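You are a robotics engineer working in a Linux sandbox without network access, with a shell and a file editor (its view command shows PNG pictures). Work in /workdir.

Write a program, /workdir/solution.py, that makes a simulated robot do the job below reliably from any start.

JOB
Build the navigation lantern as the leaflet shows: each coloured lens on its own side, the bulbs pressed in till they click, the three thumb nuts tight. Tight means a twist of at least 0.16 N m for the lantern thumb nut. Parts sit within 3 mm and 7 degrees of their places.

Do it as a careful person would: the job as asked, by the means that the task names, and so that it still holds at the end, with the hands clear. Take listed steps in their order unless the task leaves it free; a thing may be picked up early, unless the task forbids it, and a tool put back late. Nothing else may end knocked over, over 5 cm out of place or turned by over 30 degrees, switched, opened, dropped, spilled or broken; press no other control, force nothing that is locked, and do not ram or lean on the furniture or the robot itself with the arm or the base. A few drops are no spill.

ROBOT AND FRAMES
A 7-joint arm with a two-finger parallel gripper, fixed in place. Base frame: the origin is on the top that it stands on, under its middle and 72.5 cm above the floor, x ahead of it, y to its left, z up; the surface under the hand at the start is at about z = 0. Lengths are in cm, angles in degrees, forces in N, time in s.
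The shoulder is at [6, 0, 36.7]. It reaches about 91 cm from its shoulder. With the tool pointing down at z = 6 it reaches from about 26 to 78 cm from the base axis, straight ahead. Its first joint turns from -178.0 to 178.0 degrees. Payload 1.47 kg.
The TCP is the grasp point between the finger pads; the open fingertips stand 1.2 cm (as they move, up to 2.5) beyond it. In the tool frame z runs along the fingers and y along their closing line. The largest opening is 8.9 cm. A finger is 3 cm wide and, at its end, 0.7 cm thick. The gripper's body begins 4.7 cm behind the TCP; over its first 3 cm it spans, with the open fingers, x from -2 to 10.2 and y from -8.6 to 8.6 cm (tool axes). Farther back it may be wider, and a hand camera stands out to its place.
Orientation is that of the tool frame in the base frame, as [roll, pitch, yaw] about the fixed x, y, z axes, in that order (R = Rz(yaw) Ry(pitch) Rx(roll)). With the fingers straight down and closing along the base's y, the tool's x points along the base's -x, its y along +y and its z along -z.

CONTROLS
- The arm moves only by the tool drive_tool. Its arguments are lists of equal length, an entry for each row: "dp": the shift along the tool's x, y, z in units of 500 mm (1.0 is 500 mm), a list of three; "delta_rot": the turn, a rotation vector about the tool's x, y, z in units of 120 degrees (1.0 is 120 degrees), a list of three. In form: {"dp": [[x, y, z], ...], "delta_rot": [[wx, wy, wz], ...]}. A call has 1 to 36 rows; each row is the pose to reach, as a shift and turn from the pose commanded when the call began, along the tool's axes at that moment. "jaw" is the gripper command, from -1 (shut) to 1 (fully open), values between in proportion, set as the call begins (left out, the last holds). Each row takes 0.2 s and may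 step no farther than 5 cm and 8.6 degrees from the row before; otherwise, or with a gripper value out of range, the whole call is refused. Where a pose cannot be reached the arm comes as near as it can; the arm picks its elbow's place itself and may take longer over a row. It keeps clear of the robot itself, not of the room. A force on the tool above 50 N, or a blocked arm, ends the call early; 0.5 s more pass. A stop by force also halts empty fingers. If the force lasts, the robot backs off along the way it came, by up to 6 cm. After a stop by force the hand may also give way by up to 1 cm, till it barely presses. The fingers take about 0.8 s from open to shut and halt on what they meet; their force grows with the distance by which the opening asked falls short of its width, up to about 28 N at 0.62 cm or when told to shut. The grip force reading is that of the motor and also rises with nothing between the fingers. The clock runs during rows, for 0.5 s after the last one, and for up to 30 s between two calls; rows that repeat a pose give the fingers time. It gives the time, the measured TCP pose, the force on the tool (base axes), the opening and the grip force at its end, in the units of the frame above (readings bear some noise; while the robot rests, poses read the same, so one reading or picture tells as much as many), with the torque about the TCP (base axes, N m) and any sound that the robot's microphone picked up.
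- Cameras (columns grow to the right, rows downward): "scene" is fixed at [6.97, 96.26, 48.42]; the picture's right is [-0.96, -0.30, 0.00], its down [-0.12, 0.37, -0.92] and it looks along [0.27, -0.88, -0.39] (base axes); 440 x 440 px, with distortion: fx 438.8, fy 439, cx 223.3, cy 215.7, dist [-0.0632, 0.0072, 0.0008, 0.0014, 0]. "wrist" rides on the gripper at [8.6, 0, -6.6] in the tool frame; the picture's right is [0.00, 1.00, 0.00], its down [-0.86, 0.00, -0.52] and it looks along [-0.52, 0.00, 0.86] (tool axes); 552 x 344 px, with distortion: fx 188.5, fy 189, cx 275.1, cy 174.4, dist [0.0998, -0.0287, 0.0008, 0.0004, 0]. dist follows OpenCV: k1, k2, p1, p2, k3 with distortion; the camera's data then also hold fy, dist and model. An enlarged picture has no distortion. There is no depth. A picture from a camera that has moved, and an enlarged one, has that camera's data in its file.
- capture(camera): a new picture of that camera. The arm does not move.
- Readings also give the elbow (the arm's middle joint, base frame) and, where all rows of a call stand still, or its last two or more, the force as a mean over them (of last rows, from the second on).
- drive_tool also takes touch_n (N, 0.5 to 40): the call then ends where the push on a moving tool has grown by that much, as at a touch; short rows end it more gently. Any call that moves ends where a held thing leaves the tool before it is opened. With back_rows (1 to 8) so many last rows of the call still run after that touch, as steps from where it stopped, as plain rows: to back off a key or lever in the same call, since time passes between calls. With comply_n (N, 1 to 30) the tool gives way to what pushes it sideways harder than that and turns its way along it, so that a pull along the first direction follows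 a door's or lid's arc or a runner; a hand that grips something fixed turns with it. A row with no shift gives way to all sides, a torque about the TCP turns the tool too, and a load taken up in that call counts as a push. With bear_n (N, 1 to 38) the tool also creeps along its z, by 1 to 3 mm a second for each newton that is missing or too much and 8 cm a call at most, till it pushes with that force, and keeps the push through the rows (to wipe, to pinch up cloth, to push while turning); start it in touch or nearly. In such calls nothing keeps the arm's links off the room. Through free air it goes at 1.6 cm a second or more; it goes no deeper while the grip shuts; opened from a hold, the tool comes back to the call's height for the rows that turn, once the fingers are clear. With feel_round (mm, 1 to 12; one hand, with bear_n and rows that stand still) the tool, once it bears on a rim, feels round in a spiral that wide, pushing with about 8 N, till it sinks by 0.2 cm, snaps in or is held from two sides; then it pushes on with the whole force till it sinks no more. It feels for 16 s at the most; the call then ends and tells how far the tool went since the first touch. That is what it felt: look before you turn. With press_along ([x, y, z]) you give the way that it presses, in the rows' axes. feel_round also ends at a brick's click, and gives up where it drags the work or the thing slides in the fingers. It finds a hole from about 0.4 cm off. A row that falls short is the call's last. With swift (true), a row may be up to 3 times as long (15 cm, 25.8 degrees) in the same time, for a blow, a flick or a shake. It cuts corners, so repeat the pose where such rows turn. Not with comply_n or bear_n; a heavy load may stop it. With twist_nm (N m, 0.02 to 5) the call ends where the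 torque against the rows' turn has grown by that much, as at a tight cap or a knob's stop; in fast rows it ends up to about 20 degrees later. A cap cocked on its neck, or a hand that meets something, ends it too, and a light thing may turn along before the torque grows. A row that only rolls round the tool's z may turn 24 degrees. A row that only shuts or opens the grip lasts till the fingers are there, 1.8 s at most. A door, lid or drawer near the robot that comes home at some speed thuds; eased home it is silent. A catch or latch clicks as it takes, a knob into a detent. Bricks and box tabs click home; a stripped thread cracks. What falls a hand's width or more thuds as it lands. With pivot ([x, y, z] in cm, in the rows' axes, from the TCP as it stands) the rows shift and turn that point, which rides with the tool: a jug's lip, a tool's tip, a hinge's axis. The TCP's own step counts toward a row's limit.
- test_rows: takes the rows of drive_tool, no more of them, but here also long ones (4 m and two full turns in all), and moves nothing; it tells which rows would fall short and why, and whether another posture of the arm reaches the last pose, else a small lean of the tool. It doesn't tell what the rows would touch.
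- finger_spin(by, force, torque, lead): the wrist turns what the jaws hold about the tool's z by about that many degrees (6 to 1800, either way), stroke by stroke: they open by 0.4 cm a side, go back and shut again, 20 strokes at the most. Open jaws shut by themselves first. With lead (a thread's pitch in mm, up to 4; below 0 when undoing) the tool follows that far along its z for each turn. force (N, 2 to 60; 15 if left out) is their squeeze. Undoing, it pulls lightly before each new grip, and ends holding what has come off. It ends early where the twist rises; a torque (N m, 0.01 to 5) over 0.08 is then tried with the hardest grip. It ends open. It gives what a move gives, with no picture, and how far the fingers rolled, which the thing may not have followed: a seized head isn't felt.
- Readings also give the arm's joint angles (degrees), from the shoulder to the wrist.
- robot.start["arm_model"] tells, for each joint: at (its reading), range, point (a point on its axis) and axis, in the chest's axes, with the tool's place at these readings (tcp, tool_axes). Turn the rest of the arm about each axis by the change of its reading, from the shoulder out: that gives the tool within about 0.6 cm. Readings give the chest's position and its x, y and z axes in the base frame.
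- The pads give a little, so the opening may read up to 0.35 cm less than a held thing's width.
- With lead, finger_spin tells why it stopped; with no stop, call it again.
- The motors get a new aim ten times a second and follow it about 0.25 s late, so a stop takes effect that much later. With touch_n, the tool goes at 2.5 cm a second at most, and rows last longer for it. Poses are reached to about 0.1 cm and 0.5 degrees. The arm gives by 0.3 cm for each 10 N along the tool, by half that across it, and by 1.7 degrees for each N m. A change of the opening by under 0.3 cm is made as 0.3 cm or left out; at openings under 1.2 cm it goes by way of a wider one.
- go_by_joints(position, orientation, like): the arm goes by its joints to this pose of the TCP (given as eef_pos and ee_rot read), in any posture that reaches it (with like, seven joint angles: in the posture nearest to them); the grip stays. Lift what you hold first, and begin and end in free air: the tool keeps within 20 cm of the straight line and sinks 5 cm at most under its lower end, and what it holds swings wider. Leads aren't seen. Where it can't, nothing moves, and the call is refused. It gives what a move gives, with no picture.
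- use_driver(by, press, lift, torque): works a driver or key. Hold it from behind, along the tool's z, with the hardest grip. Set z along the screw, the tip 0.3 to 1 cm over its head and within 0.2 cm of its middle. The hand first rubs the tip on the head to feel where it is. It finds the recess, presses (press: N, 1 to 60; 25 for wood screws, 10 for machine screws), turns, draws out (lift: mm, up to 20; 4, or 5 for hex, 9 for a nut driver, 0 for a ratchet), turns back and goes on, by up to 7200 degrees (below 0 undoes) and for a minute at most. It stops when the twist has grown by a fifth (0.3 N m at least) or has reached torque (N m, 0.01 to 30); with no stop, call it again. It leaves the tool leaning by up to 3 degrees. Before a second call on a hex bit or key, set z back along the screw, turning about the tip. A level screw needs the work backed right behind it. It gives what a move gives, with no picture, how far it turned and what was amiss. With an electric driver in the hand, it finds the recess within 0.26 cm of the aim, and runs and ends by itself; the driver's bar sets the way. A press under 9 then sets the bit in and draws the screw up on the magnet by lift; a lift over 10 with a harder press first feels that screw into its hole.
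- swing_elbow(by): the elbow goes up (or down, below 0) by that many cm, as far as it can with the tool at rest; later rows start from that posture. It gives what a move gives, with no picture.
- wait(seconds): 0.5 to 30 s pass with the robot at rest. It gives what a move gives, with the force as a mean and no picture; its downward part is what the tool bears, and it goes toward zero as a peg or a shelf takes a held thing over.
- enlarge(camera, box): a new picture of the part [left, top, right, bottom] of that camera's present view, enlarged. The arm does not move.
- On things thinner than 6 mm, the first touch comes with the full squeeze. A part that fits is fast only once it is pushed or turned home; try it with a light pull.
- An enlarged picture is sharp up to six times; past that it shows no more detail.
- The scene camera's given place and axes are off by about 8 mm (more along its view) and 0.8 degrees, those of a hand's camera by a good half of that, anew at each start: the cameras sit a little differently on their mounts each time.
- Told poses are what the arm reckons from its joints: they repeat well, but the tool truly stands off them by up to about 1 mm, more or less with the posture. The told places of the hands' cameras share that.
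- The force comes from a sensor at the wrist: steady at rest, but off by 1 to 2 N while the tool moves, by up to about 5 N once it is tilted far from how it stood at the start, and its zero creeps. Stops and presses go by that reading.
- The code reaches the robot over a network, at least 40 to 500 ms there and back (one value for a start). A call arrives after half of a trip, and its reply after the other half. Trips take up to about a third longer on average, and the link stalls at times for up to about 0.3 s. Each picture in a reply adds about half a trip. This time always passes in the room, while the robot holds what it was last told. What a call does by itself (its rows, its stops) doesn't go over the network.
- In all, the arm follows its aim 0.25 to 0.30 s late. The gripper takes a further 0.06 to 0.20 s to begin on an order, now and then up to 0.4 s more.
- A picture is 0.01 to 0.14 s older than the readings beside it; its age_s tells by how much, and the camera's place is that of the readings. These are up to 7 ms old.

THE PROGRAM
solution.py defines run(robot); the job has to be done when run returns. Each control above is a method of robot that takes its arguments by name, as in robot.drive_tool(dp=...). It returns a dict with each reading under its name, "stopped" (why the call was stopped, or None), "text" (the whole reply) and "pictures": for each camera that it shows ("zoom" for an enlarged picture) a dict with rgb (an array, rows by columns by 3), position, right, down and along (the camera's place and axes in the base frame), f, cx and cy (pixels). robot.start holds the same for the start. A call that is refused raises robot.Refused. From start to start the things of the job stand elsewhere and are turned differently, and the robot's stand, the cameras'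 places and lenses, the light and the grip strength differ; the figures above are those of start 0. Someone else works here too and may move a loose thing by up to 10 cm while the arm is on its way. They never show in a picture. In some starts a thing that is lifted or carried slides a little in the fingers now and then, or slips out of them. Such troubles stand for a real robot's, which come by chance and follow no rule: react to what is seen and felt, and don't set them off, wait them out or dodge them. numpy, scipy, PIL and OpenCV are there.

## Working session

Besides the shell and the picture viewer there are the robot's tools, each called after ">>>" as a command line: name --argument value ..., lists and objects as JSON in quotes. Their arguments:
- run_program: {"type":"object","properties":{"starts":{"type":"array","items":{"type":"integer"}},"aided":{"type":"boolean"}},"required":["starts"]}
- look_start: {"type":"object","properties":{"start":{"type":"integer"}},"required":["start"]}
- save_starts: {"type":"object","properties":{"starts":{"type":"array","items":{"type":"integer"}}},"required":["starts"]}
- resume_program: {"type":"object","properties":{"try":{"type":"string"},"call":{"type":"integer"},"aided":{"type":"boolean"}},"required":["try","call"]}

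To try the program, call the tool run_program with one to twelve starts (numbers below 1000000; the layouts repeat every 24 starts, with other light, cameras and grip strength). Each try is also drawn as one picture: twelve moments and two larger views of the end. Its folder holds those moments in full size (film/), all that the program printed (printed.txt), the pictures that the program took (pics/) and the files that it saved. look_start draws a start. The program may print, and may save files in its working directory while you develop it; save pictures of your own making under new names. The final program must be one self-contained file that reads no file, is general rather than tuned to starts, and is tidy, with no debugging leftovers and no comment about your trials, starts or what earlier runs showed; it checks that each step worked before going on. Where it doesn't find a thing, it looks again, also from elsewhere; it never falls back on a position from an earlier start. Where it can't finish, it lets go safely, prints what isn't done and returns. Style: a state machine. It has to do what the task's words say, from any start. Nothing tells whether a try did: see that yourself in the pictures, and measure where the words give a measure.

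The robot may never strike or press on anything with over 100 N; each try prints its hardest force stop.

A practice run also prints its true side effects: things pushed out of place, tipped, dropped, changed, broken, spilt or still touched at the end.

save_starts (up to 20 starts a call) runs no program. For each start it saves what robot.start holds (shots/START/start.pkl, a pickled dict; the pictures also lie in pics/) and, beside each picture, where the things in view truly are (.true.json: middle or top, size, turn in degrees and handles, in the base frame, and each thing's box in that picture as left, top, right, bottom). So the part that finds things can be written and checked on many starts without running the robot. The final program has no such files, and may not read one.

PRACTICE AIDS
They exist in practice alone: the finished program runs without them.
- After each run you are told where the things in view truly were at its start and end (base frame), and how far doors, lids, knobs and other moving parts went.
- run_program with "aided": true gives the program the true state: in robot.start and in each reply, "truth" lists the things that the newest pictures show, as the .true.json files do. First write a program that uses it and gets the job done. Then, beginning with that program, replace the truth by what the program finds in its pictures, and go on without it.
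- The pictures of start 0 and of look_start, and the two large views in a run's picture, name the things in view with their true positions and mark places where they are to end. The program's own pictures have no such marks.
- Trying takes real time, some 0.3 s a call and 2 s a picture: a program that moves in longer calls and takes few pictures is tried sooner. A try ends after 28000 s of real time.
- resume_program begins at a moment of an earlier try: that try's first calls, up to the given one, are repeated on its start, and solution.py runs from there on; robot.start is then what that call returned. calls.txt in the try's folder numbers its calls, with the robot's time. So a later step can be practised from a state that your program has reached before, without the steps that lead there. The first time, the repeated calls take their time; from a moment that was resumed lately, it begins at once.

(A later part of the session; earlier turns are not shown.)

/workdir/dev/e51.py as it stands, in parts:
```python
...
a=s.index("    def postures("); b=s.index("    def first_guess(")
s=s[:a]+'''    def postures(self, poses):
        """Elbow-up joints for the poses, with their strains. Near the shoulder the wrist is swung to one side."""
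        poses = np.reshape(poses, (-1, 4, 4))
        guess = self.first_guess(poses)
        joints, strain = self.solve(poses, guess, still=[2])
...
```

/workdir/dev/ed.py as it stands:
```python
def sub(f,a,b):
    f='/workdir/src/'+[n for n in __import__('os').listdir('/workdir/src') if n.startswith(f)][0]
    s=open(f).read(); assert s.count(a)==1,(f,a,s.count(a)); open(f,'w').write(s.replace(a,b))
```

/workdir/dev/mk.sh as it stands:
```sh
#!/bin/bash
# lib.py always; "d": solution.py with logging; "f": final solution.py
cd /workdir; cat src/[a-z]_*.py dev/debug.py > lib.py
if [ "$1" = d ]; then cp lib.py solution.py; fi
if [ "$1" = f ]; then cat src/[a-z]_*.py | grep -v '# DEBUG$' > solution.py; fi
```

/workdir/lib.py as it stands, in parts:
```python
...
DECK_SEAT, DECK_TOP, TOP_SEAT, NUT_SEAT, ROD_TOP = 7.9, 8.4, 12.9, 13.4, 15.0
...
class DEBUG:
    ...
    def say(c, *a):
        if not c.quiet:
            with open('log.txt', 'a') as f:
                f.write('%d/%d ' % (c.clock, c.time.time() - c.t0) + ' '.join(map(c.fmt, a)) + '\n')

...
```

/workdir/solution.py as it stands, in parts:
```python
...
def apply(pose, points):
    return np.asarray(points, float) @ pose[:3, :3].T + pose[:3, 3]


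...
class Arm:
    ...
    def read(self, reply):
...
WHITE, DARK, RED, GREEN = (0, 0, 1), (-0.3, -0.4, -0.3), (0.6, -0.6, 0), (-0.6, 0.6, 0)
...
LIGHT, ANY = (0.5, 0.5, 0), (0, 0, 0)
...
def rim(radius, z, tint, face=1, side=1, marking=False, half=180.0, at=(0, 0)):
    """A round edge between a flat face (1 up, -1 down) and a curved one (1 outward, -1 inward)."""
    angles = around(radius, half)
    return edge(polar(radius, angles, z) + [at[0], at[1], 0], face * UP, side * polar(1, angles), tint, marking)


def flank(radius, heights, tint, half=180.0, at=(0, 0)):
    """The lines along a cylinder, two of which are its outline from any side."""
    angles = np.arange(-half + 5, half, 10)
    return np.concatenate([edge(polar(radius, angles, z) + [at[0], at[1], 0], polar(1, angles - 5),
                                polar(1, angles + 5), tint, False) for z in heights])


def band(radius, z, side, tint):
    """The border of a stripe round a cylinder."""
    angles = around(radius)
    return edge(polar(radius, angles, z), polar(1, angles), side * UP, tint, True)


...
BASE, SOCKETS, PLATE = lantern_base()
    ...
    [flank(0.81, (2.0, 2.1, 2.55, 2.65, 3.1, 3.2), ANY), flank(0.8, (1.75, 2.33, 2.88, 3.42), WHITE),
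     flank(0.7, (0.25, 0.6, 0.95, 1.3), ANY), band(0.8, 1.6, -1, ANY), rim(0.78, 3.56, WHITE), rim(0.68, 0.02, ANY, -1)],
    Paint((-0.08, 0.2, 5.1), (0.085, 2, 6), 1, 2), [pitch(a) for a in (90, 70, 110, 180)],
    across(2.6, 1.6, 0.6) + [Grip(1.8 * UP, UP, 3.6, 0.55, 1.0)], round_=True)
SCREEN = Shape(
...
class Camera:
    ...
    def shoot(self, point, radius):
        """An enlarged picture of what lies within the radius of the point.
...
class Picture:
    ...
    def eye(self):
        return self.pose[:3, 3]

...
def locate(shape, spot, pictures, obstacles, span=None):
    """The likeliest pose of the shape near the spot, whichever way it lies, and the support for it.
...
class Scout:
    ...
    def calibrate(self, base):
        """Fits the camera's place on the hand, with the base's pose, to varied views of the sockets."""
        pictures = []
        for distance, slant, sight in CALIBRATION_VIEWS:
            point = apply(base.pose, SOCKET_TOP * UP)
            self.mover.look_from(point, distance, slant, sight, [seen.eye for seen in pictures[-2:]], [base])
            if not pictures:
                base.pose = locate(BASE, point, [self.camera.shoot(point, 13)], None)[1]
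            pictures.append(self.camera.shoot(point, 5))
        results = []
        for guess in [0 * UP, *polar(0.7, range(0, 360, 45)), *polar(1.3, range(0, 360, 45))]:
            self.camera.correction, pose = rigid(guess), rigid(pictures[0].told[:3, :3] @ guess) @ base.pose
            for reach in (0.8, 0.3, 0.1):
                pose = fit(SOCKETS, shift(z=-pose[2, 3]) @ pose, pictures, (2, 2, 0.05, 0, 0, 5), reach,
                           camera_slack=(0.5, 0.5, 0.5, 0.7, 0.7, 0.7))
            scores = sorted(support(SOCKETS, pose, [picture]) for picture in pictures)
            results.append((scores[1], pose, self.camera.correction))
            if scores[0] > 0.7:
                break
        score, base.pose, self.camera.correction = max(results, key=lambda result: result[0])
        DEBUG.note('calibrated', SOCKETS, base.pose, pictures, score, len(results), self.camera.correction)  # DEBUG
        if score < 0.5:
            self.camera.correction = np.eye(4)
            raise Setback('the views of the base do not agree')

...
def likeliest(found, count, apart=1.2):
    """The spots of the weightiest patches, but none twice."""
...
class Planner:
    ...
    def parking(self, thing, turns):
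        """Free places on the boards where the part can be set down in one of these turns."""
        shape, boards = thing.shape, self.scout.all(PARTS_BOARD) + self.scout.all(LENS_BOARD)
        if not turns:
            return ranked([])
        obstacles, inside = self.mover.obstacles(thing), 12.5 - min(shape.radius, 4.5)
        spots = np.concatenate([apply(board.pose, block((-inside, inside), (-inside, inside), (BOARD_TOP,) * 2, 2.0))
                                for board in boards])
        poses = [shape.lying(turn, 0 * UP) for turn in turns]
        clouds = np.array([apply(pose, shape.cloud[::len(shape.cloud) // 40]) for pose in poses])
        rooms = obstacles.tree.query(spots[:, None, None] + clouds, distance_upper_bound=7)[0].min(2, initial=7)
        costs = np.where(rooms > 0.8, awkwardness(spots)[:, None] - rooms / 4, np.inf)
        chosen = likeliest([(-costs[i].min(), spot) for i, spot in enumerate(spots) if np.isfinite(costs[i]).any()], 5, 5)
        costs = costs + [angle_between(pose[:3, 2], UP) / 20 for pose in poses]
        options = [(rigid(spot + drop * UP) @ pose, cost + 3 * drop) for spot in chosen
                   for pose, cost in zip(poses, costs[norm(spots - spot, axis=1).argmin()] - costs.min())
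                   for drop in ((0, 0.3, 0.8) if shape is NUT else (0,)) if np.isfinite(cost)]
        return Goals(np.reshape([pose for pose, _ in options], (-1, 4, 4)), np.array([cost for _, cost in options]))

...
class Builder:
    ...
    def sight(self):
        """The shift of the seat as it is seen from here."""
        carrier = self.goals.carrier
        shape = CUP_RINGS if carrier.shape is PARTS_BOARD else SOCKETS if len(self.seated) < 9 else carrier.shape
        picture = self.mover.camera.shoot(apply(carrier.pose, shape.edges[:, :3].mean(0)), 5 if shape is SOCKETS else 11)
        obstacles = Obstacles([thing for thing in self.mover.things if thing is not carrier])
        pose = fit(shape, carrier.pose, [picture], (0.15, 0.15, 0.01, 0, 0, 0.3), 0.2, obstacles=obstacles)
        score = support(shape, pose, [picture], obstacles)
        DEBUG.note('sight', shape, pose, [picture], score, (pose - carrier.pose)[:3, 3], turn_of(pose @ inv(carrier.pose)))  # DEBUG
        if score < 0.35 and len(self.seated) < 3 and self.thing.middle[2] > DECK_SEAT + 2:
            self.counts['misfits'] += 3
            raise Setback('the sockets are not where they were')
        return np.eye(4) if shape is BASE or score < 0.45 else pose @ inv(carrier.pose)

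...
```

```bash
cd /workdir && cat src/a_head.py src/b_arm.py src/j_steps.py; dev/mk.sh f; awk 'length>120{print FILENAME": "FNR": "length}' solution.py; wc solution.py
```

```text
"""Builds the navigation lantern as its leaflet shows.

The wrist camera is calibrated on the lantern's base, and every thing is found by fitting the edges of its known
shape to pictures. A state machine then takes the leaflet's steps in order: find a part, plan a grasp (setting the
part down to grasp it anew where need be), pick it, check it in the fingers, seat it by touch and check it again.

Lengths are in cm and angles in degrees. A pose is a 4 x 4 matrix.
"""
import contextlib
import itertools
import math
from collections import Counter, namedtuple
from enum import Enum

import cv2
import numpy as np
from numpy.linalg import inv, norm
from scipy.ndimage import gaussian_filter1d
from scipy.spatial import cKDTree
from scipy.spatial.transform import Rotation


class Setback(Exception):
    """A step did not work and may be tried again."""


class Stuck(Exception):
    """The job cannot be finished."""


# ---------------------------------------------------------------------------------------------------------- poses

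def rigid(position=(0, 0, 0), turn=(0, 0, 0)):
    """The pose of a position and a rotation vector."""
    pose = np.eye(4)
    pose[:3, :3] = cv2.Rodrigues(np.radians(np.array(turn, float)))[0]
    pose[:3, 3] = position
    return pose


def shift(x=0.0, y=0.0, z=0.0):
    return rigid((x, y, z))


def roll(angle):
    return rigid(turn=(angle, 0, 0))


def pitch(angle):
    return rigid(turn=(0, angle, 0))


def spin(angle):
    return rigid(turn=(0, 0, angle))


def apply(pose, points):
    return np.asarray(points, float) @ pose[:3, :3].T + pose[:3, 3]


def unit(vectors):
    return vectors / (norm(vectors, axis=-1, keepdims=True) + 1e-12)


def polar(radius, angle, z=0.0):
    radius, angle, z = np.broadcast_arrays(radius, np.radians(angle), z)
    return np.stack([radius * np.cos(angle), radius * np.sin(angle), z], -1)


def bearing(vector):
    return math.degrees(math.atan2(vector[1], vector[0]))


def angle_between(a, b):
    return np.degrees(np.arccos(np.clip(np.sum(unit(a) * unit(b), -1), -1, 1)))


def turn_of(pose):
    return Rotation.from_matrix(pose[:3, :3]).as_rotvec(degrees=True)


def gap(a, b):
    """The distance and the angle between two poses."""
    step = inv(a) @ b
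    return norm(step[:3, 3]), norm(turn_of(step))


def line(a, b, step, turn=7.5):
    """Evenly spaced poses after a, up to and including b."""
    distance, angle = gap(a, b)
    count = max(1, math.ceil(distance / step - 1e-6), math.ceil(angle / turn))
    way = inv(a) @ b
    return [a @ rigid(way[:3, 3] * k / count, turn_of(way) * k / count) for k in range(1, count + 1)]


UP = np.array([0.0, 0.0, 1.0])
DOWN = roll(180)


# ------------------------------------------------------------------------------------------------------------ arm

FULL_OPENING, HARDEST_PRESS = 8.89, 47.0
ELBOW_KEEP_OUT = np.array([-6, 24, 60])  # the robot will not take its elbow near this point


def tip_reach(opening):
    """How far the fingertips, which swing on links, stand beyond the TCP."""
    return math.sqrt(5.5 ** 2 - (opening / 2 - 0.9) ** 2) - 3.0


def hand_boxes(narrow, wide):
    """The hand in the tool frame, its fingers anywhere between two openings: low corners, high corners, margins."""
    near, far = sorted([tip_reach(narrow), tip_reach(wide)])
    inner, outer = narrow / 2, wide / 2
    finger = [(1.5, inner, outer + 0.75, near - 1.3, far, 0.1),
              (1.5, inner, outer + 1.3, near - 4.1, far - 1.3, 0.15),
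              (1.5, inner, outer + 2.0, near - 5.4, far - 3.8, 0.3),
              (0.8, inner + 1, min(outer + 3.6, 8.6), -6.0, far - 4.8, 0.3),
              (0.8, inner + 1, min(outer + 5.2, 8.6), -7.5, far - 5.8, 0.3)]
    boxes = [(-x, y0, z0, x, y1, z1, margin) for x, a, b, z0, z1, margin in finger for y0, y1 in ((a, b), (-b, -a))]
    boxes += [(-2.2, -5.3, -5.5, 2.45, 5.3, -4.7, 0.25),
              (-2.45, -5.3, -6.1, 2.8, 5.3, -5.5, 0.2),
              (-2.7, -5.3, -7.0, 3.05, 5.3, -6.1, 0.2),
              (-3.1, -5.3, -8.3, 3.4, 5.3, -7.0, 0.2),
              (-3.75, -5.3, -15.3, 3.75, 5.3, -8.3, 0.4),
              (-5.7, -1.8, -12.0, -3.4, 1.8, -8.2, 0.5),
              (7.2, -1.5, -10.2, 11.0, 1.5, -6.3, 0.6),
              (3.5, -1.5, -13.0, 8.2, 1.5, -9.0, 0.5),
              (-4.6, -4.6, -30.0, 4.6, 4.6, -15.3, 1.0)]
    boxes = np.array(boxes)
    return boxes[:, :3], boxes[:, 3:6], boxes[:, 6]


class Chain:
    """The arm's kinematics, for many postures at once."""

    def __init__(self, start):
        model, chest = start['arm_model'], np.array(start['chest position'])
        self.at = np.array(model['at'])
        self.axes = unit(np.array(model['axis']))
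        self.points = np.array(model['point']) + chest
        self.shoulder = self.points[0]
        self.tool = rigid(np.array(model['tcp']) + chest, turn_of(np.array(model['tool_axes']).T))
        self.low, self.high = np.array(model['range']).T + [[6, 54, 6, 15, 6, 6, 4], [-6, -15, -6, -0.5, -6, -6, -4]]

    def forward(self, joints):
        """The tool's poses, and a point on each joint's axis with its direction."""
        link = np.tile(np.eye(4), (len(joints), 1, 1))
        points, axes = [], []
        for point, axis, angle in zip(self.points, self.axes, np.radians(joints - self.at).T):
            points.append(link[:, :3, :3] @ point + link[:, :3, 3])
            axes.append(link[:, :3, :3] @ axis)
            cross, angle = np.cross(np.eye(3), axis), angle[:, None, None]
            link[:, :3, :3] = link[:, :3, :3] @ (np.eye(3) + np.sin(angle) * cross + (1 - np.cos(angle)) * cross @ cross)
            link[:, :3, 3] = points[-1] - link[:, :3, :3] @ point
        return link @ self.tool, np.stack(points, 1), np.stack(axes, 1)

    def postures(self, poses):
        """Elbow-up joints for the poses, with their strains. Near the shoulder the wrist is swung to one side."""
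        poses = np.reshape(poses, (-1, 4, 4))
        guess = self.first_guess(poses)
        joints, strain = self.solve(poses, guess, still=[2])
        near = np.flatnonzero(joints[:, 3] > 174)
        for side in (30, -30, 65, -65) if len(near) else ():
            swung, less = self.solve(poses[near], guess[near] + [0, 0, 0, 0, side, 0, -side], still=[4])
            better = less < strain[near]
            joints[near[better]], strain[near[better]] = swung[better], less[better]
        return joints, strain

    def solve(self, poses, seeds, still=()):
        """The joints next to the seeds that reach the poses, and for each the strain: infinite if out of reach."""
        poses = np.reshape(poses, (-1, 4, 4))
        joints = np.broadcast_to(seeds, (len(poses), 7))
        for _ in range(20):
            at, points, axes = self.forward(joints)
            twist = Rotation.from_matrix(poses[:, :3, :3] @ at[:, :3, :3].transpose(0, 2, 1)).as_rotvec()
            error = np.concatenate([poses[:, :3, 3] - at[:, :3, 3], 20 * twist], 1)
            if abs(error).max() < 0.01:
                break
            slope = np.concatenate([np.cross(axes, at[:, None, :3, 3] - points), 20 * axes], 2)
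            slope[:, list(still)] = 0
            step = np.degrees(slope @ np.linalg.solve(slope.transpose(0, 2, 1) @ slope + np.eye(6), error[..., None]))
            joints = joints + step[..., 0] * np.minimum(1, 25 / (abs(step).max(1) + 1e-9))
        joints = np.array(joints)
        if still:
            joints[:, 6] = (joints[:, 6] + 180) % 360 - 180
        room = np.minimum(joints - self.low, self.high - joints)
        strain = np.clip(1 - room / [20, 22, 20, 9, 20, 20, 25], 0, 1) @ [1, 1.5, 1, 4, 1, 1, 1]
        strain += abs(joints) @ [0, 0, 1, 0, 1, 0, 1] / 400
        strain += np.clip(17 - norm(points[:, 3] - ELBOW_KEEP_OUT, axis=1), 0, 5)
        return joints, np.where((room.min(1) > 0) & (norm(error, axis=1) < 0.1), strain, np.inf)

    def first_guess(self, poses):
        wrist = poses[:, :3, 3] - 20 * poses[:, :3, 2] - self.shoulder
        stretch = np.clip((norm(wrist[:, :2], axis=1) - 20) / 50, 0, 1)
        joints = np.zeros((len(poses), 7))
        joints[:, 0] = np.degrees(np.arctan2(wrist[:, 1], wrist[:, 0]))
        joints[:, 1], joints[:, 3] = 70 * stretch ** 2 - 10, 170 - 110 * stretch
        joints[:, 5] = 180 - joints[:, 1] - joints[:, 3]
        turn = self.forward(joints)[0][:, :3, :3].transpose(0, 2, 1) @ poses[:, :3, :3]
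        joints[:, 6] = np.degrees(np.arctan2(turn[:, 1, 0] - turn[:, 0, 1], turn[:, 0, 0] + turn[:, 1, 1]))
        return joints


class Arm:
    """Drives the robot, and keeps its newest readings and the pose last commanded (the aim)."""

    def __init__(self, robot):
        self.robot = robot
        self.chain = Chain(robot.start)
        self.clicked = False
        self.read(robot.start)
        self.aim = self.pose

    def read(self, reply):
        self.pose = rigid(reply['eef_pos'], Rotation.from_euler('xyz', reply['ee_rot'], True).as_rotvec(True))
        self.joints = np.array(reply['joint angles'])
        self.opening = reply['opening']
        self.force = np.array(reply.get('mean force', reply['ft_force']))
        self.text, sound = reply['text'], reply.get('heard') or ''
        self.clicked = ('snap' in sound or self.clicked) and 'pop' not in sound
        DEBUG.reply(reply)  # DEBUG
        return reply

    def rows(self, poses, **options):
        steps = [inv(self.aim) @ pose for pose in poses]
        return self.read(self.robot.drive_tool(dp=[list(step[:3, 3] / 50) for step in steps],
                                               delta_rot=[list(turn_of(step) / 120) for step in steps], **options))

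    def drive(self, waypoints, step=4.6, **options):
        """Goes through the waypoints in straight lines; False if it ended early."""
        poses = [pose for a, b in zip([self.aim] + waypoints, waypoints) for pose in line(a, b, step)]
        for first in range(0, len(poses), 20):
            part = poses[first:first + 20]
            reply = self.rows(part, **options)
            if reply['stopped'] or 'stopped in row' in self.text or 'out of reach' in self.text:
                self.halt_on([self.aim] + part)
                return False
            self.aim = part[-1]
            if 'snap' in self.text and gap(self.aim, self.pose)[0] > 0.2:
                self.halt_on(part)
                return False
        return True

    def halt_on(self, poses):
        """After an early end the aim lies on the path, beside the tool."""
        path = [pose for a, b in zip(poses, poses[1:] + poses[-1:]) for pose in [a] + line(a, b, 0.03)]
        nearest = min(path, key=lambda pose: norm(pose[:3, 3] - self.pose[:3, 3]))
        distance, angle = gap(nearest, self.pose)
        self.aim = nearest if distance < 0.25 and angle < 1.5 else self.pose

    def settle(self, pose, joints):
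        """Takes a pose by the joints, which makes the aim exact and undoes any drift of the elbow."""
        try:
            self.read(self.robot.go_by_joints(
                position=list(pose[:3, 3]), like=list(joints),
                orientation=list(Rotation.from_matrix(pose[:3, :3]).as_euler('xyz', True))))
        except self.robot.Refused as why:
            DEBUG.say('refused', np.round(joints), str(why)[:200])  # DEBUG
            return False
        self.aim = pose if gap(pose, self.pose)[0] < 0.3 else self.pose
        return True

    def sweep(self, joints):
        """Goes through the postures by the joints: at once if the robot will, else half by half."""
        half = len(joints) // 2
        return self.settle(self.chain.forward(joints[-1:])[0][0], joints[-1]) or (
            half > 1 and self.sweep(joints[:half + 1]) and self.sweep(joints[half:]))

    def press(self, depth):
        """Pushes straight down, ever harder and giving way sideways, till something clicks."""
        lowest = self.aim[2, 3] - depth
        while not self.clicked and self.force[2] < HARDEST_PRESS - 2 and self.aim[2, 3] > lowest:
            step = np.clip((HARDEST_PRESS - self.force[2]) / 100, 0.04, 0.2)
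            if not self.drive([shift(*0.01 * self.force[:2] * (self.force[2] > 5), -step) @ self.aim]):
                break
            DEBUG.say('pressed', self.pose[:3, 3], self.force)  # DEBUG

    def jaw(self, opening):
        self.rows([self.aim], jaw=float(np.clip(2 * opening / FULL_OPENING - 1, -1, 1)))

    def rest(self):
        self.read(self.robot.wait(seconds=0.5))

    def screw(self, angle, torque):
        """Turns the nut between the fingers clockwise: how far they rolled, and whether it took the torque."""
        reply = self.read(self.robot.finger_spin(by=float(angle), torque=torque, lead=THREAD_PITCH * 10))
        self.aim = self.pose
        return reply['fingers rolled'], 'rose to the torque' in self.text


# -------------------------------------------------------------------------------------------------------- leaflet

# A step: the part, what carries it, its seat on that, and the entry, home and lean of its goals.
Step = namedtuple('Step', 'shape carrier seat entry home lean')

STEPS = [
    *[Step(BULB, BASE, rigid(polar(SOCKET_RADIUS, angle, FLOOR_TOP + 0.05)), 1.15, 0.8, 21)
      for angle in (PORT, STERN, STARBOARD)],
    *[Step(SCREEN, BASE, spin(angle) @ shift(SCREEN_RADIUS, 0, FLOOR_TOP), 1.6, 0.35, 36) for angle in RODS],
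    *[Step(lens, BASE, spin(angle) @ shift(z=FLOOR_TOP), 0.6, 0.35, 36)
      for lens, angle in ((GREEN_LENS, STARBOARD), (WHITE_LENS, STERN), (RED_LENS, PORT))],
    Step(DECK, BASE, shift(z=DECK_SEAT), ROD_TOP - DECK_SEAT, 6.0, 36),
    Step(BULB, DECK, shift(z=0.6), 1.3, 0.9, 21),
    Step(ROUND_LENS, DECK, shift(z=0.5), 0.4, 0.22, 36),
    Step(TOP, BASE, shift(z=TOP_SEAT), ROD_TOP - TOP_SEAT, 1.0, 36),
    *[Step(NUT, BASE, rigid(polar(ROD_RADIUS, angle, 14.0)), 1.0, 0.8, 16) for angle in RODS]]


def seat_goals(step, carrier):
    """All the poses in which a step's part sits right in its seat."""
    seat = carrier.pose @ step.seat
    turns = [spin(angle) for angle in range(0, 360, 15)] if step.shape.round else [np.eye(4)]
    poses = np.array([seat @ turn @ alike for turn in turns for alike in step.shape.alike])
    return Goals(poses, np.zeros(len(poses)), step.lean, ROD_TOP + 1.5 - seat[2, 3], carrier, step.entry, step.home)
solution.py: 154: 121
solution.py: 516: 121
solution.py: 1503: 122
solution.py: 1875: 121
  2030  12749 105430 solution.py
```

```bash
cd /workdir/dev && cat > e59.py <<'E'
from ed import sub
sub('b_','''            link[:, :3, :3] = link[:, :3, :3] @ (np.eye(3) + np.sin(angle) * cross + (1 - np.cos(angle)) * cross @ cross)
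''','''            turn = np.eye(3) + np.sin(angle) * cross + (1 - np.cos(angle)) * cross @ cross
            link[:, :3, :3] = link[:, :3, :3] @ turn
''')
sub('c_','''     flank(0.7, (0.25, 0.6, 0.95, 1.3), ANY), band(0.8, 1.6, -1, ANY), rim(0.78, 3.56, WHITE), rim(0.68, 0.02, ANY, -1)],
''','''     flank(0.7, (0.25, 0.6, 0.95, 1.3), ANY), band(0.8, 1.6, -1, ANY),
     rim(0.78, 3.56, WHITE), rim(0.68, 0.02, ANY, -1)],
''')
sub('i_','''        chosen = likeliest([(-costs[i].min(), spot) for i, spot in enumerate(spots) if np.isfinite(costs[i]).any()], 5, 5)
''','''        chosen = likeliest([(-cost, spot) for cost, spot in zip(costs.min(1), spots) if np.isfinite(cost)], 5, 5)
''')
sub('l_','''        picture = self.mover.camera.shoot(apply(carrier.pose, shape.edges[:, :3].mean(0)), 5 if shape is SOCKETS else 11)
''','''        middle = apply(carrier.pose, shape.edges[:, :3].mean(0))
        picture = self.mover.camera.shoot(middle, 5 if shape is SOCKETS else 11)
''')
sub('h_','''                base.pose = locate(BASE, point, [self.camera.shoot(point, 13)], None)[1]
''','''                score, pose = locate(BASE, point, [self.camera.shoot(point, 13)], None)
                base.pose = pose if score else base.pose
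''')
E
python e59.py; cd ..; dev/mk.sh f; awk 'length>120{print FILENAME": "FNR": "length}' solution.py; python - <<'E'
import ast,re,collections
src=open('/workdir/solution.py').read(); tree=ast.parse(src)
names=collections.Counter(re.findall(r'[A-Za-z_]\w*',src))
defs=set()
for n in ast.walk(tree):
    if isinstance(n,(ast.FunctionDef,ast.ClassDef)): defs.add(n.name)
    if isinstance(n,ast.Name) and isinstance(n.ctx,ast.Store): defs.add(n.id)
    if isinstance(n,ast.Attribute) and isinstance(n.ctx,ast.Store): defs.add(n.attr)
    if isinstance(n,ast.alias): defs.add(n.asname or n.name)
print([d for d in defs if names[d]<2])
for f in ast.walk(tree):
    if isinstance(f,ast.FunctionDef):
        loads={n.id for n in ast.walk(f) if isinstance(n,ast.Name) and isinstance(n.ctx,ast.Load)}
        st={n.id for n in ast.walk(f) if isinstance(n,ast.Name) and isinstance(n.ctx,ast.Store)}|{a.arg for a in f.args.args}
        u=st-loads-{'_','self'}
        if u: print(f.name,u)
E
grep -n "DEBUG\|as why" solution.py; dev/mk.sh d; tail -2 solution.py
```

```text
['DECK_TOP']
258:        except self.robot.Refused as why:
            c.restore(b, c.pickle.loads(c.RESUME))
            return State.CHOOSE
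```

```bash
cd /workdir/dev && cat > e60.py <<'E'
from ed import sub
sub('c_','DECK_SEAT, DECK_TOP, TOP_SEAT, NUT_SEAT, ROD_TOP = 7.9, 8.4, 12.9, 13.4, 15.0','DECK_SEAT, TOP_SEAT, NUT_SEAT, ROD_TOP = 7.9, 12.9, 13.4, 15.0')
sub('b_','''        except self.robot.Refused as why:
            DEBUG.say('refused', np.round(joints), str(why)[:200])  # DEBUG
''','''        except self.robot.Refused:
            DEBUG.say('refused', np.round(joints), str(__import__('sys').exc_info()[1])[:200])  # DEBUG
''')
E
python e60.py; cd ..; dev/mk.sh d; python -c "import solution; print(solution.DEBUG.CAP)"; df -h /workdir | tail -1
```

```text
5400
/dev/vda        252G   11G   71G  13% /
```

>>> run_program --starts '[106,107,108,109,110,111,112,113,114,115,116,117]'

```text
start 106: the program ran to its end; ended at 1754 s after 932 calls; force stops 0; side effects: none; picture: runs/042_start106/film.png
truly, at the start (base frame, cm): lantern base middle [28.7, -32.8, 7.5], turned -90.0 degrees; red port lens middle [20.5, -17.0, 3.2], turned -90.0 degrees; light screen middle [20.5, -50.5, 3.1], turned -90.0 degrees; white stern lens middle [25.8, -11.6, 3.2], turned 83.0 degrees; light screen middle [20.5, -58.5, 3.1], turned -90.0 degrees; green starboard lens middle [20.5, -3.5, 3.2], turned -90.0 degrees; light screen middle [20.5, -66.5, 3.1], turned -90.0 degrees; middle deck middle [38.3, -53.2, 2.6], turned -90.0 degrees; round anchor lens middle [33.5, -18.4, 3.2], turned -79.0 degrees; lantern top middle [44.5, -0.6, 2.3], turned 14.0 degrees; lantern bulb middle [32.7, -69.6, 1.7], turned 69.0 degrees; lantern bulb middle [36.1, -67.2, 1.7], turned -65.0 degrees; lantern bulb middle [26.5, -61.5, 2.7], turned -90.0 degrees; lantern bulb middle [29.9, -75.5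, 0.8], turned -113.0 degrees; lantern thumb nut middle [32.5, -64.5, 1.7], turned -90.0 degrees; lantern thumb nut middle [23.8, -46.2, 1.7], turned 38.0 degrees
truly, at the end (base frame, cm): lantern base middle [28.7, -32.8, 7.5], turned -90.0 degrees; red port lens middle [26.1, -36.5, 5.6], turned 146.0 degrees; green starboard lens middle [26.2, -29.0, 5.6], turned 34.0 degrees; middle deck middle [28.7, -32.8, 8.8], turned -90.0 degrees; round anchor lens middle [28.8, -32.8, 10.6], turned -103.0 degrees; lantern top middle [28.6, -32.8, 14.1], turned -90.0 degrees; lantern thumb nut middle [30.7, -37.8, 14.1], turned -108.0 degrees; lantern thumb nut middle [23.3, -32.8, 14.1], turned 28.0 degrees; lantern thumb nut middle [30.8, -27.8, 14.1], turned -28.0 degrees; leaflet middle [59.5, -36.5, 13.3], turned -92.0 degrees; bulb board middle [31.5, -59.0, 1.1], turned -90.0 degrees; lens board middle [31.5, -10.0, 0.8], turned -90.0 degrees
The lantern is built and its three nuts are tight.

start 107: the program ran to its end; ended at 2682 s after 2156 calls; force stops 0; side effects: none; picture: runs/042_start107/film.png
truly, at the start (base frame, cm): lantern base middle [29.2, -35.3, 7.5], turned -92.0 degrees; red port lens middle [20.5, -15.7, 3.2], turned -90.0 degrees; light screen middle [20.5, -50.5, 3.1], turned -90.0 degrees; white stern lens middle [36.0, -16.0, 3.2], turned 106.0 degrees; light screen middle [20.5, -58.5, 3.1], turned -90.0 degrees; green starboard lens middle [20.6, -2.2, 3.2], turned -90.0 degrees; light screen middle [20.5, -66.5, 3.1], turned -90.0 degrees; middle deck middle [38.3, -53.2, 2.6], turned -90.0 degrees; round anchor lens middle [44.1, -23.0, 2.8], turned 120.0 degrees; lantern top middle [36.4, 3.3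, 2.8], turned -30.0 degrees; lantern bulb middle [56.0, -65.4, 0.8], turned 0.0 degrees; lantern bulb middle [26.5, -55.5, 2.7], turned -90.0 degrees; lantern bulb middle [26.5, -61.5, 2.7], turned -90.0 degrees; lantern bulb middle [29.1, -69.0, 1.7], turned -154.0 degrees; lantern thumb nut middle [32.5, -64.5, 1.7], turned -90.0 degrees; lantern thumb nut middle [36.9, -65.0, 1.7], turned 99.0 degrees
truly, at the end (base frame, cm): lantern base middle [29.2, -35.3, 7.5], turned -92.0 degrees; red port lens middle [26.6, -39.0, 5.7], turned 144.0 degrees; white stern lens middle [33.3, -35.5, 5.7], turned -92.0 degrees; green starboard lens middle [26.9, -31.4, 5.7], turned 31.0 degrees; middle deck middle [29.1, -35.4, 8.9], turned -92.0 degrees; round anchor lens middle [44.1, -23.0, 2.8], turned 120.0 degrees; lantern top middle [36.4, 3.3, 2.8], turned -30.0 degrees; lantern bulb middle [57.9, -66.8, 0.8], turned 21.0 degrees; lantern thumb nut middle [32.5, -64.5, 1.7], turned -90.0 degrees; lantern thumb nut middle [36.9, -65.0, 1.7], turned 99.0 degrees; lantern thumb nut middle [41.0, -72.9, 0.9], turned 10.0 degrees; teak scrubbing brush middle [61.1, -72.7, 2.0], turned -106.0 degrees; leaflet middle [59.7, -34.6, 13.3], turned -91.0 degrees; bulb board middle [31.5, -59.0, 1.1], turned -90.0 degrees; winch grease tin middle [60.0, -88.0, 2.0], turned -70.0 degrees
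Giving up: no way to grasp the bulb. Not done: bulb, round anchor lens, lantern top, thumb nut, thumb nut, thumb nut, tightening the nuts.

start 108: the program ran to its end; ended at 1716 s after 806 calls; force stops 0; side effects: none; picture: runs/042_start108/film.png
truly, at the start (base frame, cm): lantern base middle [29.5, -24.5, 7.5], turned -90.0 degrees; red port lens middle [20.5, -7.0, 3.2], turned -90.0 degrees; light screen middle [20.5, -40.5, 3.1], turned -90.0 degrees; white stern lens middle [26.6, -6.5, 3.2], turned -90.0 degrees; light screen middle [20.5, -48.5, 3.1], turned -90.0 degrees; green starboard lens middle [20.5, 6.5, 3.2], turned -90.0 degrees; light screen middle [20.5, -56.5, 3.1], turned -90.0 degrees; middle deck middle [38.3, -43.2, 2.6], turned -90.0 degrees; round anchor lens middle [38.4, -11.2, 3.2], turned 146.0 degrees; lantern top middle [41.6, 13.8, 2.5], turned -55.0 degrees; lantern bulb middle [26.5, -39.5, 2.7], turned -90.0 degrees; lantern bulb middle [26.5, -45.5, 2.7], turned -90.0 degrees; lantern bulb middle [36.7, -60.2, 1.7], turned 34.0 degrees; lantern bulb middle [29.8, -52.8, 1.7], turned -59.0 degrees; lantern thumb nut middle [34.3, -53.7, 1.7], turned -30.0 degrees; lantern thumb nut middle [45.7, -62.8, 1.1], turned 3.0 degrees
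truly, at the end (base frame, cm): lantern base middle [29.5, -24.5, 7.5], turned -90.0 degrees; red port lens middle [27.0, -28.3, 5.6], turned 146.0 degrees; green starboard lens middle [27.0, -20.8, 5.6], turned 34.0 degrees; middle deck middle [29.5, -24.5, 8.8], turned -90.0 degrees; round anchor lens middle [29.5, -24.5, 10.6], turned 129.0 degrees; lantern top middle [29.5, -24.5, 14.2], turned -90.0 degrees; lantern thumb nut middle [24.1, -24.5, 14.1], turned 137.0 degrees; lantern thumb nut middle [31.6, -19.5, 14.2], turned -168.0 degrees; lantern thumb nut middle [31.6, -29.5, 14.2], turned 72.0 degrees; bulb board middle [31.5, -49.0, 1.1], turned -90.0 degrees; lens board middle [31.2, 0.0, 0.8], turned -90.0 degrees; leaflet middle [57.8, -18.8, 13.3], turned -85.0 degrees
The lantern is built and its three nuts are tight.

start 109: the program ran to its end; ended at 1648 s after 819 calls; force stops 1, the hardest at 50 N; side effects: none; picture: runs/042_start109/film.png
truly, at the start (base frame, cm): lantern base middle [29.5, -14.5, 7.5], turned -90.0 degrees; red port lens middle [19.9, 3.2, 3.2], turned -91.0 degrees; light screen middle [20.5, -30.5, 3.1], turned -90.0 degrees; white stern lens middle [29.1, 13.3, 3.2], turned 52.0 degrees; light screen middle [20.5, -38.5, 3.1], turned -90.0 degrees; green starboard lens middle [20.2, 16.7, 3.2], turned -91.0 degrees; light screen middle [20.5, -46.5, 3.1], turned -90.0 degrees; middle deck middle [38.3, -33.2, 2.6], turned -90.0 degrees; round anchor lens middle [40.9, -0.9, 3.2], turned -16.0 degrees; lantern top middle [44.8, 20.8, 2.2], turned -55.0 degrees; lantern bulb middle [24.3, -24.3, 0.8], turned 50.0 degrees; lantern bulb middle [26.5, -35.5, 2.7], turned -90.0 degrees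; lantern bulb middle [29.6, -31.2, 1.7], turned -4.0 degrees; lantern bulb middle [31.8, -50.6, 1.7], turned 10.0 degrees; lantern thumb nut middle [37.7, -45.2, 1.7], turned 89.0 degrees; lantern thumb nut middle [40.2, -50.8, 1.7], turned 39.0 degrees
truly, at the end (base frame, cm): lantern base middle [29.5, -14.5, 7.5], turned -90.0 degrees; red port lens middle [27.0, -18.3, 5.6], turned 146.0 degrees; white stern lens middle [33.7, -14.5, 5.6], turned -90.0 degrees; light screen middle [30.6, -17.1, 5.6], turned 112.0 degrees; middle deck middle [29.5, -14.4, 8.8], turned -90.0 degrees; round anchor lens middle [29.5, -14.4, 10.6], turned -65.0 degrees; lantern top middle [29.5, -14.6, 14.1], turned -90.0 degrees; lantern thumb nut middle [24.1, -14.5, 14.1], turned -84.0 degrees; lantern thumb nut middle [31.6, -9.5, 14.1], turned -78.0 degrees; lantern thumb nut middle [31.5, -19.5, 14.1], turned 88.0 degrees; lens board middle [31.1, 10.0, 0.8], turned -91.0 degrees; bulb board middle [31.5, -39.0, 1.1], turned -90.0 degrees; leaflet middle [58.8, -17.6, 13.3], turned -88.0 degrees
The lantern is built and its three nuts are tight.

start 110: the program ran to its end; ended at 2401 s after 1010 calls; force stops 0; side effects: none; picture: runs/042_start110/film.png
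truly, at the start (base frame, cm): lantern base middle [29.5, -24.5, 7.5], turned -90.0 degrees; red port lens middle [20.3, -7.7, 3.2], turned -87.0 degrees; light screen middle [20.5, -40.5, 3.1], turned -90.0 degrees; white stern lens middle [25.1, 8.5, 3.2], turned -101.0 degrees; light screen middle [20.5, -48.5, 3.1], turned -90.0 degrees; green starboard lens middle [19.7, 5.8, 3.2], turned -87.0 degrees; light screen middle [20.5, -56.5, 3.1], turned -90.0 degrees; middle deck middle [38.3, -43.2, 2.6], turned -90.0 degrees; round anchor lens middle [37.7, -9.8, 3.2], turned 142.0 degrees; lantern top middle [38.0, 6.9, 2.9], turned 63.0 degrees; lantern bulb middle [26.5, -39.5, 2.7], turned -90.0 degrees; lantern bulb middle [33.5, -63.0, 0.8], turned -98.0 degrees; lantern bulb middle [32.3, -68.4, 0.8], turned -118.0 degrees; lantern bulb middle [28.7, -63.1, 1.3], turned -56.0 degrees; lantern thumb nut middle [41.2, -61.1, 1.7], turned 78.0 degrees; lantern thumb nut middle [46.4, -58.1, 0.9], turned 81.0 degrees
truly, at the end (base frame, cm): lantern base middle [29.5, -24.5, 7.5], turned -90.0 degrees; red port lens middle [27.0, -28.3, 5.6], turned 146.0 degrees; white stern lens middle [33.6, -24.5, 5.6], turned -90.0 degrees; middle deck middle [29.5, -24.5, 8.8], turned -90.0 degrees; round anchor lens middle [29.5, -24.4, 10.7], turned 108.0 degrees; lantern top middle [29.4, -24.6, 14.2], turned -90.0 degrees; lantern thumb nut middle [31.6, -29.5, 14.2], turned -46.0 degrees; lantern thumb nut middle [31.6, -19.5, 14.2], turned -55.0 degrees; lantern thumb nut middle [24.1, -24.5, 14.1], turned -64.0 degrees; lens board middle [31.0, -0.2, 0.8], turned -87.0 degrees; leaflet middle [59.1, -24.7, 13.3], turned -88.0 degrees; bulb board middle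 [31.3, -49.0, 1.1], turned -90.0 degrees
The lantern is built and its three nuts are tight.

start 111: the program ran to its end; ended at 1858 s after 819 calls; force stops 0; side effects: none; picture: runs/042_start111/film.png
truly, at the start (base frame, cm): lantern base middle [34.8, -4.9, 7.5], turned 88.0 degrees; red port lens middle [18.9, 14.6, 3.2], turned -94.0 degrees; light screen middle [20.5, -20.5, 3.1], turned -90.0 degrees; white stern lens middle [25.0, 14.7, 3.2], turned -94.0 degrees; light screen middle [20.5, -28.5, 3.1], turned -90.0 degrees; green starboard lens middle [19.9, 28.1, 3.2], turned -94.0 degrees; light screen middle [20.5, -36.5, 3.1], turned -90.0 degrees; middle deck middle [38.3, -23.2, 2.6], turned -90.0 degrees; round anchor lens middle [39.7, 9.2, 3.2], turned -178.0 degrees; lantern top middle [35.4, 30.4, 2.9], turned -108.0 degrees; lantern bulb middle [25.7, -17.0, 1.7], turned -27.0 degrees; lantern bulb middle [26.5, -25.5, 2.7], turned -90.0 degrees; lantern bulb middle [49.7, -36.2, 0.8], turned 132.0 degrees; lantern bulb middle [30.0, -39.2, 1.7], turned 34.0 degrees; lantern thumb nut middle [36.2, -32.5, 1.7], turned -162.0 degrees; lantern thumb nut middle [39.3, -41.3, 1.7], turned -28.0 degrees
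truly, at the end (base frame, cm): lantern base middle [34.8, -4.9, 7.5], turned 87.0 degrees; white stern lens middle [30.7, -4.8, 5.6], turned 88.0 degrees; green starboard lens middle [37.2, -8.9, 5.6], turned -149.0 degrees; middle deck middle [34.8, -5.0, 8.8], turned 87.0 degrees; round anchor lens middle [34.8, -5.1, 10.6], turned -70.0 degrees; lantern top middle [34.7, -5.0, 14.1], turned 87.0 degrees; lantern thumb nut middle [32.5, -9.8, 14.1], turned 156.0 degrees; lantern thumb nut middle [40.2, -5.1, 14.1], turned -146.0 degrees; lantern thumb nut middle [32.9, 0.2, 14.1], turned 177.0 degrees; leaflet middle [57.9, -5.1, 13.3], turned -89.0 degrees; lens board middle [30.4, 20.8, 0.8], turned -94.0 degrees; bulb board middle [31.5, -29.0, 1.1], turned -90.0 degrees
The lantern is built and its three nuts are tight.

start 112: the program ran to its end; ended at 1541 s after 852 calls; force stops 0; side effects: none; picture: runs/042_start112/film.png
truly, at the start (base frame, cm): lantern base middle [29.5, -14.5, 7.5], turned -90.0 degrees; red port lens middle [19.4, 6.2, 3.2], turned -93.0 degrees; light screen middle [20.5, -30.5, 3.1], turned -90.0 degrees; white stern lens middle [31.7, 1.8, 3.2], turned -165.0 degrees; light screen middle [20.5, -38.5, 3.1], turned -90.0 degrees; green starboard lens middle [18.5, 16.7, 3.2], turned -89.0 degrees; light screen middle [20.5, -46.5, 3.1], turned -90.0 degrees; middle deck middle [38.3, -33.2, 2.6], turned -90.0 degrees; round anchor lens middle [41.6, -1.3, 3.2], turned 113.0 degrees; lantern top middle [37.1, 15.6, 2.9], turned -6.0 degrees; lantern bulb middle [26.5, -29.5, 2.7], turned -90.0 degrees; lantern bulb middle [28.7, -25.2, 1.4], turned 54.0 degrees; lantern bulb middle [32.7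, -51.8, 1.7], turned 6.0 degrees; lantern bulb middle [31.2, -48.2, 1.7], turned -26.0 degrees; lantern thumb nut middle [35.6, -43.7, 1.7], turned -133.0 degrees; lantern thumb nut middle [38.5, -51.4, 1.7], turned -95.0 degrees
truly, at the end (base frame, cm): lantern base middle [29.5, -14.5, 7.5], turned -90.0 degrees; red port lens middle [27.0, -18.3, 5.7], turned 147.0 degrees; white stern lens middle [33.7, -14.6, 5.6], turned -91.0 degrees; light screen middle [30.5, -17.1, 5.6], turned 112.0 degrees; middle deck middle [29.5, -14.5, 8.8], turned -90.0 degrees; round anchor lens middle [29.6, -14.4, 10.7], turned 65.0 degrees; lantern top middle [29.5, -14.5, 14.2], turned -89.0 degrees; lantern thumb nut middle [31.5, -9.5, 14.2], turned 108.0 degrees; lantern thumb nut middle [31.5, -19.5, 14.1], turned 50.0 degrees; lantern thumb nut middle [24.1, -14.5, 14.2], turned 90.0 degrees; leaflet middle [58.3, -18.5, 13.3], turned -86.0 degrees; bulb board middle [31.5, -38.9, 1.1], turned -90.0 degrees; lens board middle [29.7, 10.5, 0.8], turned -89.0 degrees
The lantern is built and its three nuts are tight.

start 113: the program ran to its end; ended at 1797 s after 847 calls; force stops 0; side effects: none; picture: runs/042_start113/film.png
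truly, at the start (base frame, cm): lantern base middle [29.5, 45.5, 7.5], turned -90.0 degrees; red port lens middle [19.8, 62.2, 3.2], turned -86.0 degrees; light screen middle [20.5, 29.5, 3.1], turned -90.0 degrees; white stern lens middle [34.6, 63.8, 3.2], turned 179.0 degrees; light screen middle [20.5, 21.5, 3.1], turned -90.0 degrees; green starboard lens middle [18.9, 75.7, 3.2], turned -86.0 degrees; light screen middle [20.5, 13.5, 3.1], turned -90.0 degrees; middle deck middle [38.3, 26.8, 2.6], turned -90.0 degrees; round anchor lens middle [43.4, 56.1, 2.8], turned -106.0 degrees; lantern top middle [30.7, 78.4, 2.7], turned 164.0 degrees; lantern bulb middle [26.5, 30.5, 2.7], turned -90.0 degrees; lantern bulb middle [40.2, 11.0, 1.7], turned -166.0 degrees; lantern bulb middle [45.3, 10.6, 1.7], turned 94.0 degrees; lantern bulb middle [31.4, 3.5, 0.8], turned 121.0 degrees; lantern thumb nut middle [35.4, 16.2, 1.7], turned -177.0 degrees; lantern thumb nut middle [42.6, 16.7, 1.7], turned 55.0 degrees
truly, at the end (base frame, cm): lantern base middle [29.5, 45.5, 7.5], turned -90.0 degrees; white stern lens middle [33.7, 45.5, 5.6], turned -90.0 degrees; green starboard lens middle [27.0, 49.3, 5.6], turned 33.0 degrees; middle deck middle [29.4, 45.4, 8.8], turned -90.0 degrees; round anchor lens middle [29.4, 45.4, 10.6], turned -146.0 degrees; lantern top middle [29.5, 45.5, 14.1], turned -90.0 degrees; lantern thumb nut middle [24.1, 45.5, 14.1], turned 104.0 degrees; lantern thumb nut middle [31.6, 50.5, 14.1], turned -48.0 degrees; lantern thumb nut middle [31.6, 40.5, 14.1], turned 55.0 degrees; leaflet middle [58.3, 50.4, 13.3], turned -91.0 degrees; lens board middle [30.4, 69.9, 0.8], turned -86.0 degrees; bulb board middle [31.5, 21.0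, 1.1], turned -90.0 degrees
The lantern is built and its three nuts are tight.

start 114: the program ran to its end; ended at 1698 s after 911 calls; force stops 0; side effects: none; picture: runs/042_start114/film.png
truly, at the start (base frame, cm): lantern base middle [30.5, -32.9, 7.5], turned -88.0 degrees; red port lens middle [20.5, -17.0, 3.2], turned -90.0 degrees; light screen middle [20.5, -50.5, 3.1], turned -90.0 degrees; white stern lens middle [26.6, -16.5, 3.2], turned -90.0 degrees; light screen middle [20.5, -58.5, 3.1], turned -90.0 degrees; green starboard lens middle [20.5, -3.5, 3.2], turned -90.0 degrees; light screen middle [20.5, -66.5, 3.1], turned -90.0 degrees; middle deck middle [38.3, -53.2, 2.6], turned -90.0 degrees; round anchor lens middle [45.2, -22.9, 2.8], turned 30.0 degrees; lantern top middle [43.5, -2.2, 2.5], turned 157.0 degrees; lantern bulb middle [25.1, -45.5, 1.5], turned 90.0 degrees; lantern bulb middle [26.5, -55.5, 2.7], turned -90.0 degrees; lantern bulb middle [36.1, -65.6, 1.7], turned 43.0 degrees; lantern bulb middle [30.7, -69.3, 1.7], turned 68.0 degrees; lantern thumb nut middle [29.2, -50.4, 1.7], turned -2.0 degrees; lantern thumb nut middle [42.6, -70.3, 1.7], turned -80.0 degrees
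truly, at the end (base frame, cm): lantern base middle [30.4, -32.9, 7.5], turned -88.0 degrees; red port lens middle [28.1, -36.9, 5.6], turned 148.0 degrees; white stern lens middle [34.6, -32.8, 5.6], turned -88.0 degrees; green starboard lens middle [27.8, -29.2, 5.6], turned 35.0 degrees; middle deck middle [30.3, -32.9, 8.8], turned -88.0 degrees; round anchor lens middle [30.3, -32.8, 10.6], turned 21.0 degrees; lantern top middle [30.4, -33.0, 14.1], turned -87.0 degrees; lantern thumb nut middle [25.1, -33.1, 14.1], turned 129.0 degrees; lantern thumb nut middle [32.3, -27.8, 14.1], turned 119.0 degrees; lantern thumb nut middle [32.7, -37.8, 14.1], turned -80.0 degrees; leaflet middle [59.9, -34.2, 13.3], turned -90.0 degrees; bulb board middle [31.5, -59.0, 1.1], turned -90.0 degrees; lens board middle [31.5, -10.0, 0.8], turned -90.0 degrees
The lantern is built and its three nuts are tight.

start 115: the program ran to its end; ended at 1544 s after 802 calls; force stops 0; side effects: none; picture: runs/042_start115/film.png
truly, at the start (base frame, cm): lantern base middle [36.5, -28.7, 7.5], turned -174.0 degrees; red port lens middle [54.3, -21.1, 3.2], turned 177.0 degrees; light screen middle [19.5, -20.5, 3.1], turned -180.0 degrees; white stern lens middle [64.2, -27.3, 3.2], turned 161.0 degrees; light screen middle [11.5, -20.5, 3.1], turned -180.0 degrees; green starboard lens middle [67.7, -21.7, 3.2], turned 177.0 degrees; light screen middle [3.5, -20.5, 3.1], turned -180.0 degrees; middle deck middle [16.8, -38.3, 2.6], turned -180.0 degrees; round anchor lens middle [52.5, -39.2, 3.2], turned -177.0 degrees; lantern top middle [72.6, -41.8, 2.8], turned -33.0 degrees; lantern bulb middle [20.5, -26.5, 2.7], turned -180.0 degrees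; lantern bulb middle [26.3, -22.4, 0.8], turned 13.0 degrees; lantern bulb middle [2.7, -53.9, 0.8], turned 104.0 degrees; lantern bulb middle [-4.6, -30.0, 0.8], turned -19.0 degrees; lantern thumb nut middle [5.5, -32.5, 1.7], turned -180.0 degrees; lantern thumb nut middle [6.0, -45.0, 1.7], turned 45.0 degrees
truly, at the end (base frame, cm): lantern base middle [36.5, -28.7, 7.5], turned -174.0 degrees; red port lens middle [32.5, -26.7, 5.6], turned 63.0 degrees; white stern lens middle [37.0, -32.9, 5.6], turned -174.0 degrees; middle deck middle [36.4, -28.6, 8.8], turned -174.0 degrees; round anchor lens middle [36.4, -28.7, 10.6], turned -173.0 degrees; lantern top middle [36.5, -28.8, 14.1], turned -174.0 degrees; lantern thumb nut middle [41.7, -30.2, 14.1], turned 112.0 degrees; lantern thumb nut middle [31.7, -31.3, 14.1], turned -93.0 degrees; lantern thumb nut middle [35.9, -23.3, 14.1], turned 142.0 degrees; leaflet middle [35.5, -59.5, 13.3], turned -180.0 degrees; bulb board middle [11.0, -31.6, 1.1], turned -180.0 degrees; lens board middle [60.7, -32.4, 0.8], turned 177.0 degrees
The lantern is built and its three nuts are tight.

start 116: the program ran to its end; ended at 2068 s after 986 calls; force stops 0; side effects: none; picture: runs/042_start116/film.png
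truly, at the start (base frame, cm): lantern base middle [25.4, -28.3, 7.5], turned -94.0 degrees; red port lens middle [15.5, -12.0, 3.2], turned -90.0 degrees; light screen middle [15.5, -45.5, 3.1], turned -90.0 degrees; white stern lens middle [32.8, -6.6, 3.2], turned -164.0 degrees; light screen middle [15.5, -53.5, 3.1], turned -90.0 degrees; green starboard lens middle [15.5, 1.5, 3.2], turned -90.0 degrees; light screen middle [15.5, -61.5, 3.1], turned -90.0 degrees; middle deck middle [31.0, -46.6, 2.6], turned 83.0 degrees; round anchor lens middle [21.6, -11.5, 3.2], turned -31.0 degrees; lantern top middle [31.6, 6.3, 2.9], turned 178.0 degrees; lantern bulb middle [21.5, -44.5, 2.7], turned -90.0 degrees; lantern bulb middle [45.7, -56.7, 0.8], turned 50.0 degrees; lantern bulb middle [33.0, -57.2, 1.7], turned -2.0 degrees; lantern bulb middle [23.9, -71.5, 0.8], turned 3.0 degrees; lantern thumb nut middle [35.8, -63.8, 1.7], turned -175.0 degrees; lantern thumb nut middle [31.2, -61.8, 1.7], turned -3.0 degrees
truly, at the end (base frame, cm): lantern base middle [25.4, -28.3, 7.5], turned -94.0 degrees; red port lens middle [22.6, -31.9, 5.6], turned 142.0 degrees; white stern lens middle [29.6, -28.7, 5.6], turned -95.0 degrees; green starboard lens middle [23.2, -24.4, 5.6], turned 29.0 degrees; middle deck middle [25.3, -28.4, 8.8], turned -94.0 degrees; round anchor lens middle [25.3, -28.4, 10.6], turned 2.0 degrees; lantern top middle [25.2, -28.3, 14.1], turned -94.0 degrees; lantern thumb nut middle [27.8, -23.5, 14.1], turned -15.0 degrees; lantern thumb nut middle [20.0, -27.9, 14.1], turned 172.0 degrees; lantern thumb nut middle [27.1, -33.4, 14.1], turned 100.0 degrees; leaflet middle [53.5, -21.1, 13.3], turned -87.0 degrees; lens board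 middle [26.5, -5.0, 0.8], turned -90.0 degrees; bulb board middle [26.5, -54.0, 1.1], turned -90.0 degrees
The lantern is built and its three nuts are tight.

start 117: the program ran to its end; ended at 1598 s after 822 calls; force stops 0; side effects: none; picture: runs/042_start117/film.png
truly, at the start (base frame, cm): lantern base middle [31.5, -14.9, 7.5], turned -87.0 degrees; red port lens middle [18.8, 6.6, 3.2], turned -97.0 degrees; light screen middle [20.5, -30.5, 3.1], turned -90.0 degrees; white stern lens middle [26.0, 21.5, 3.2], turned -75.0 degrees; light screen middle [20.5, -38.5, 3.1], turned -90.0 degrees; green starboard lens middle [20.4, 20.0, 3.2], turned -97.0 degrees; light screen middle [20.5, -46.5, 3.1], turned -90.0 degrees; middle deck middle [38.3, -33.2, 2.6], turned -90.0 degrees; round anchor lens middle [31.7, 6.0, 3.2], turned -18.0 degrees; lantern top middle [45.5, 17.1, 2.2], turned -18.0 degrees; lantern bulb middle [24.0, -27.3, 1.7], turned -2.0 degrees; lantern bulb middle [29.0, -37.1, 1.7], turned 57.0 degrees; lantern bulb middle [26.5, -41.5, 2.7], turned -90.0 degrees; lantern bulb middle [30.5, -46.2, 1.7], turned -15.0 degrees; lantern thumb nut middle [43.7, -49.1, 1.7], turned 47.0 degrees; lantern thumb nut middle [35.4, -47.1, 1.7], turned -70.0 degrees
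truly, at the end (base frame, cm): lantern base middle [31.5, -14.9, 7.5], turned -87.0 degrees; red port lens middle [29.2, -18.9, 5.6], turned 149.0 degrees; white stern lens middle [35.6, -14.7, 5.6], turned -88.0 degrees; middle deck middle [31.3, -14.9, 8.8], turned -87.0 degrees; round anchor lens middle [31.3, -14.8, 10.6], turned -77.0 degrees; lantern top middle [31.4, -15.0, 14.1], turned -87.0 degrees; lantern thumb nut middle [33.8, -19.8, 14.1], turned -110.0 degrees; lantern thumb nut middle [33.3, -9.8, 14.1], turned 102.0 degrees; lantern thumb nut middle [26.1, -15.2, 14.1], turned 178.0 degrees; bulb board middle [31.5, -39.0, 1.1], turned -90.0 degrees; leaflet middle [58.2, -19.7, 13.3], turned -92.0 degrees; lens board middle [30.6, 12.3, 0.8], turned -97.0 degrees
The lantern is built and its three nuts are tight.
```

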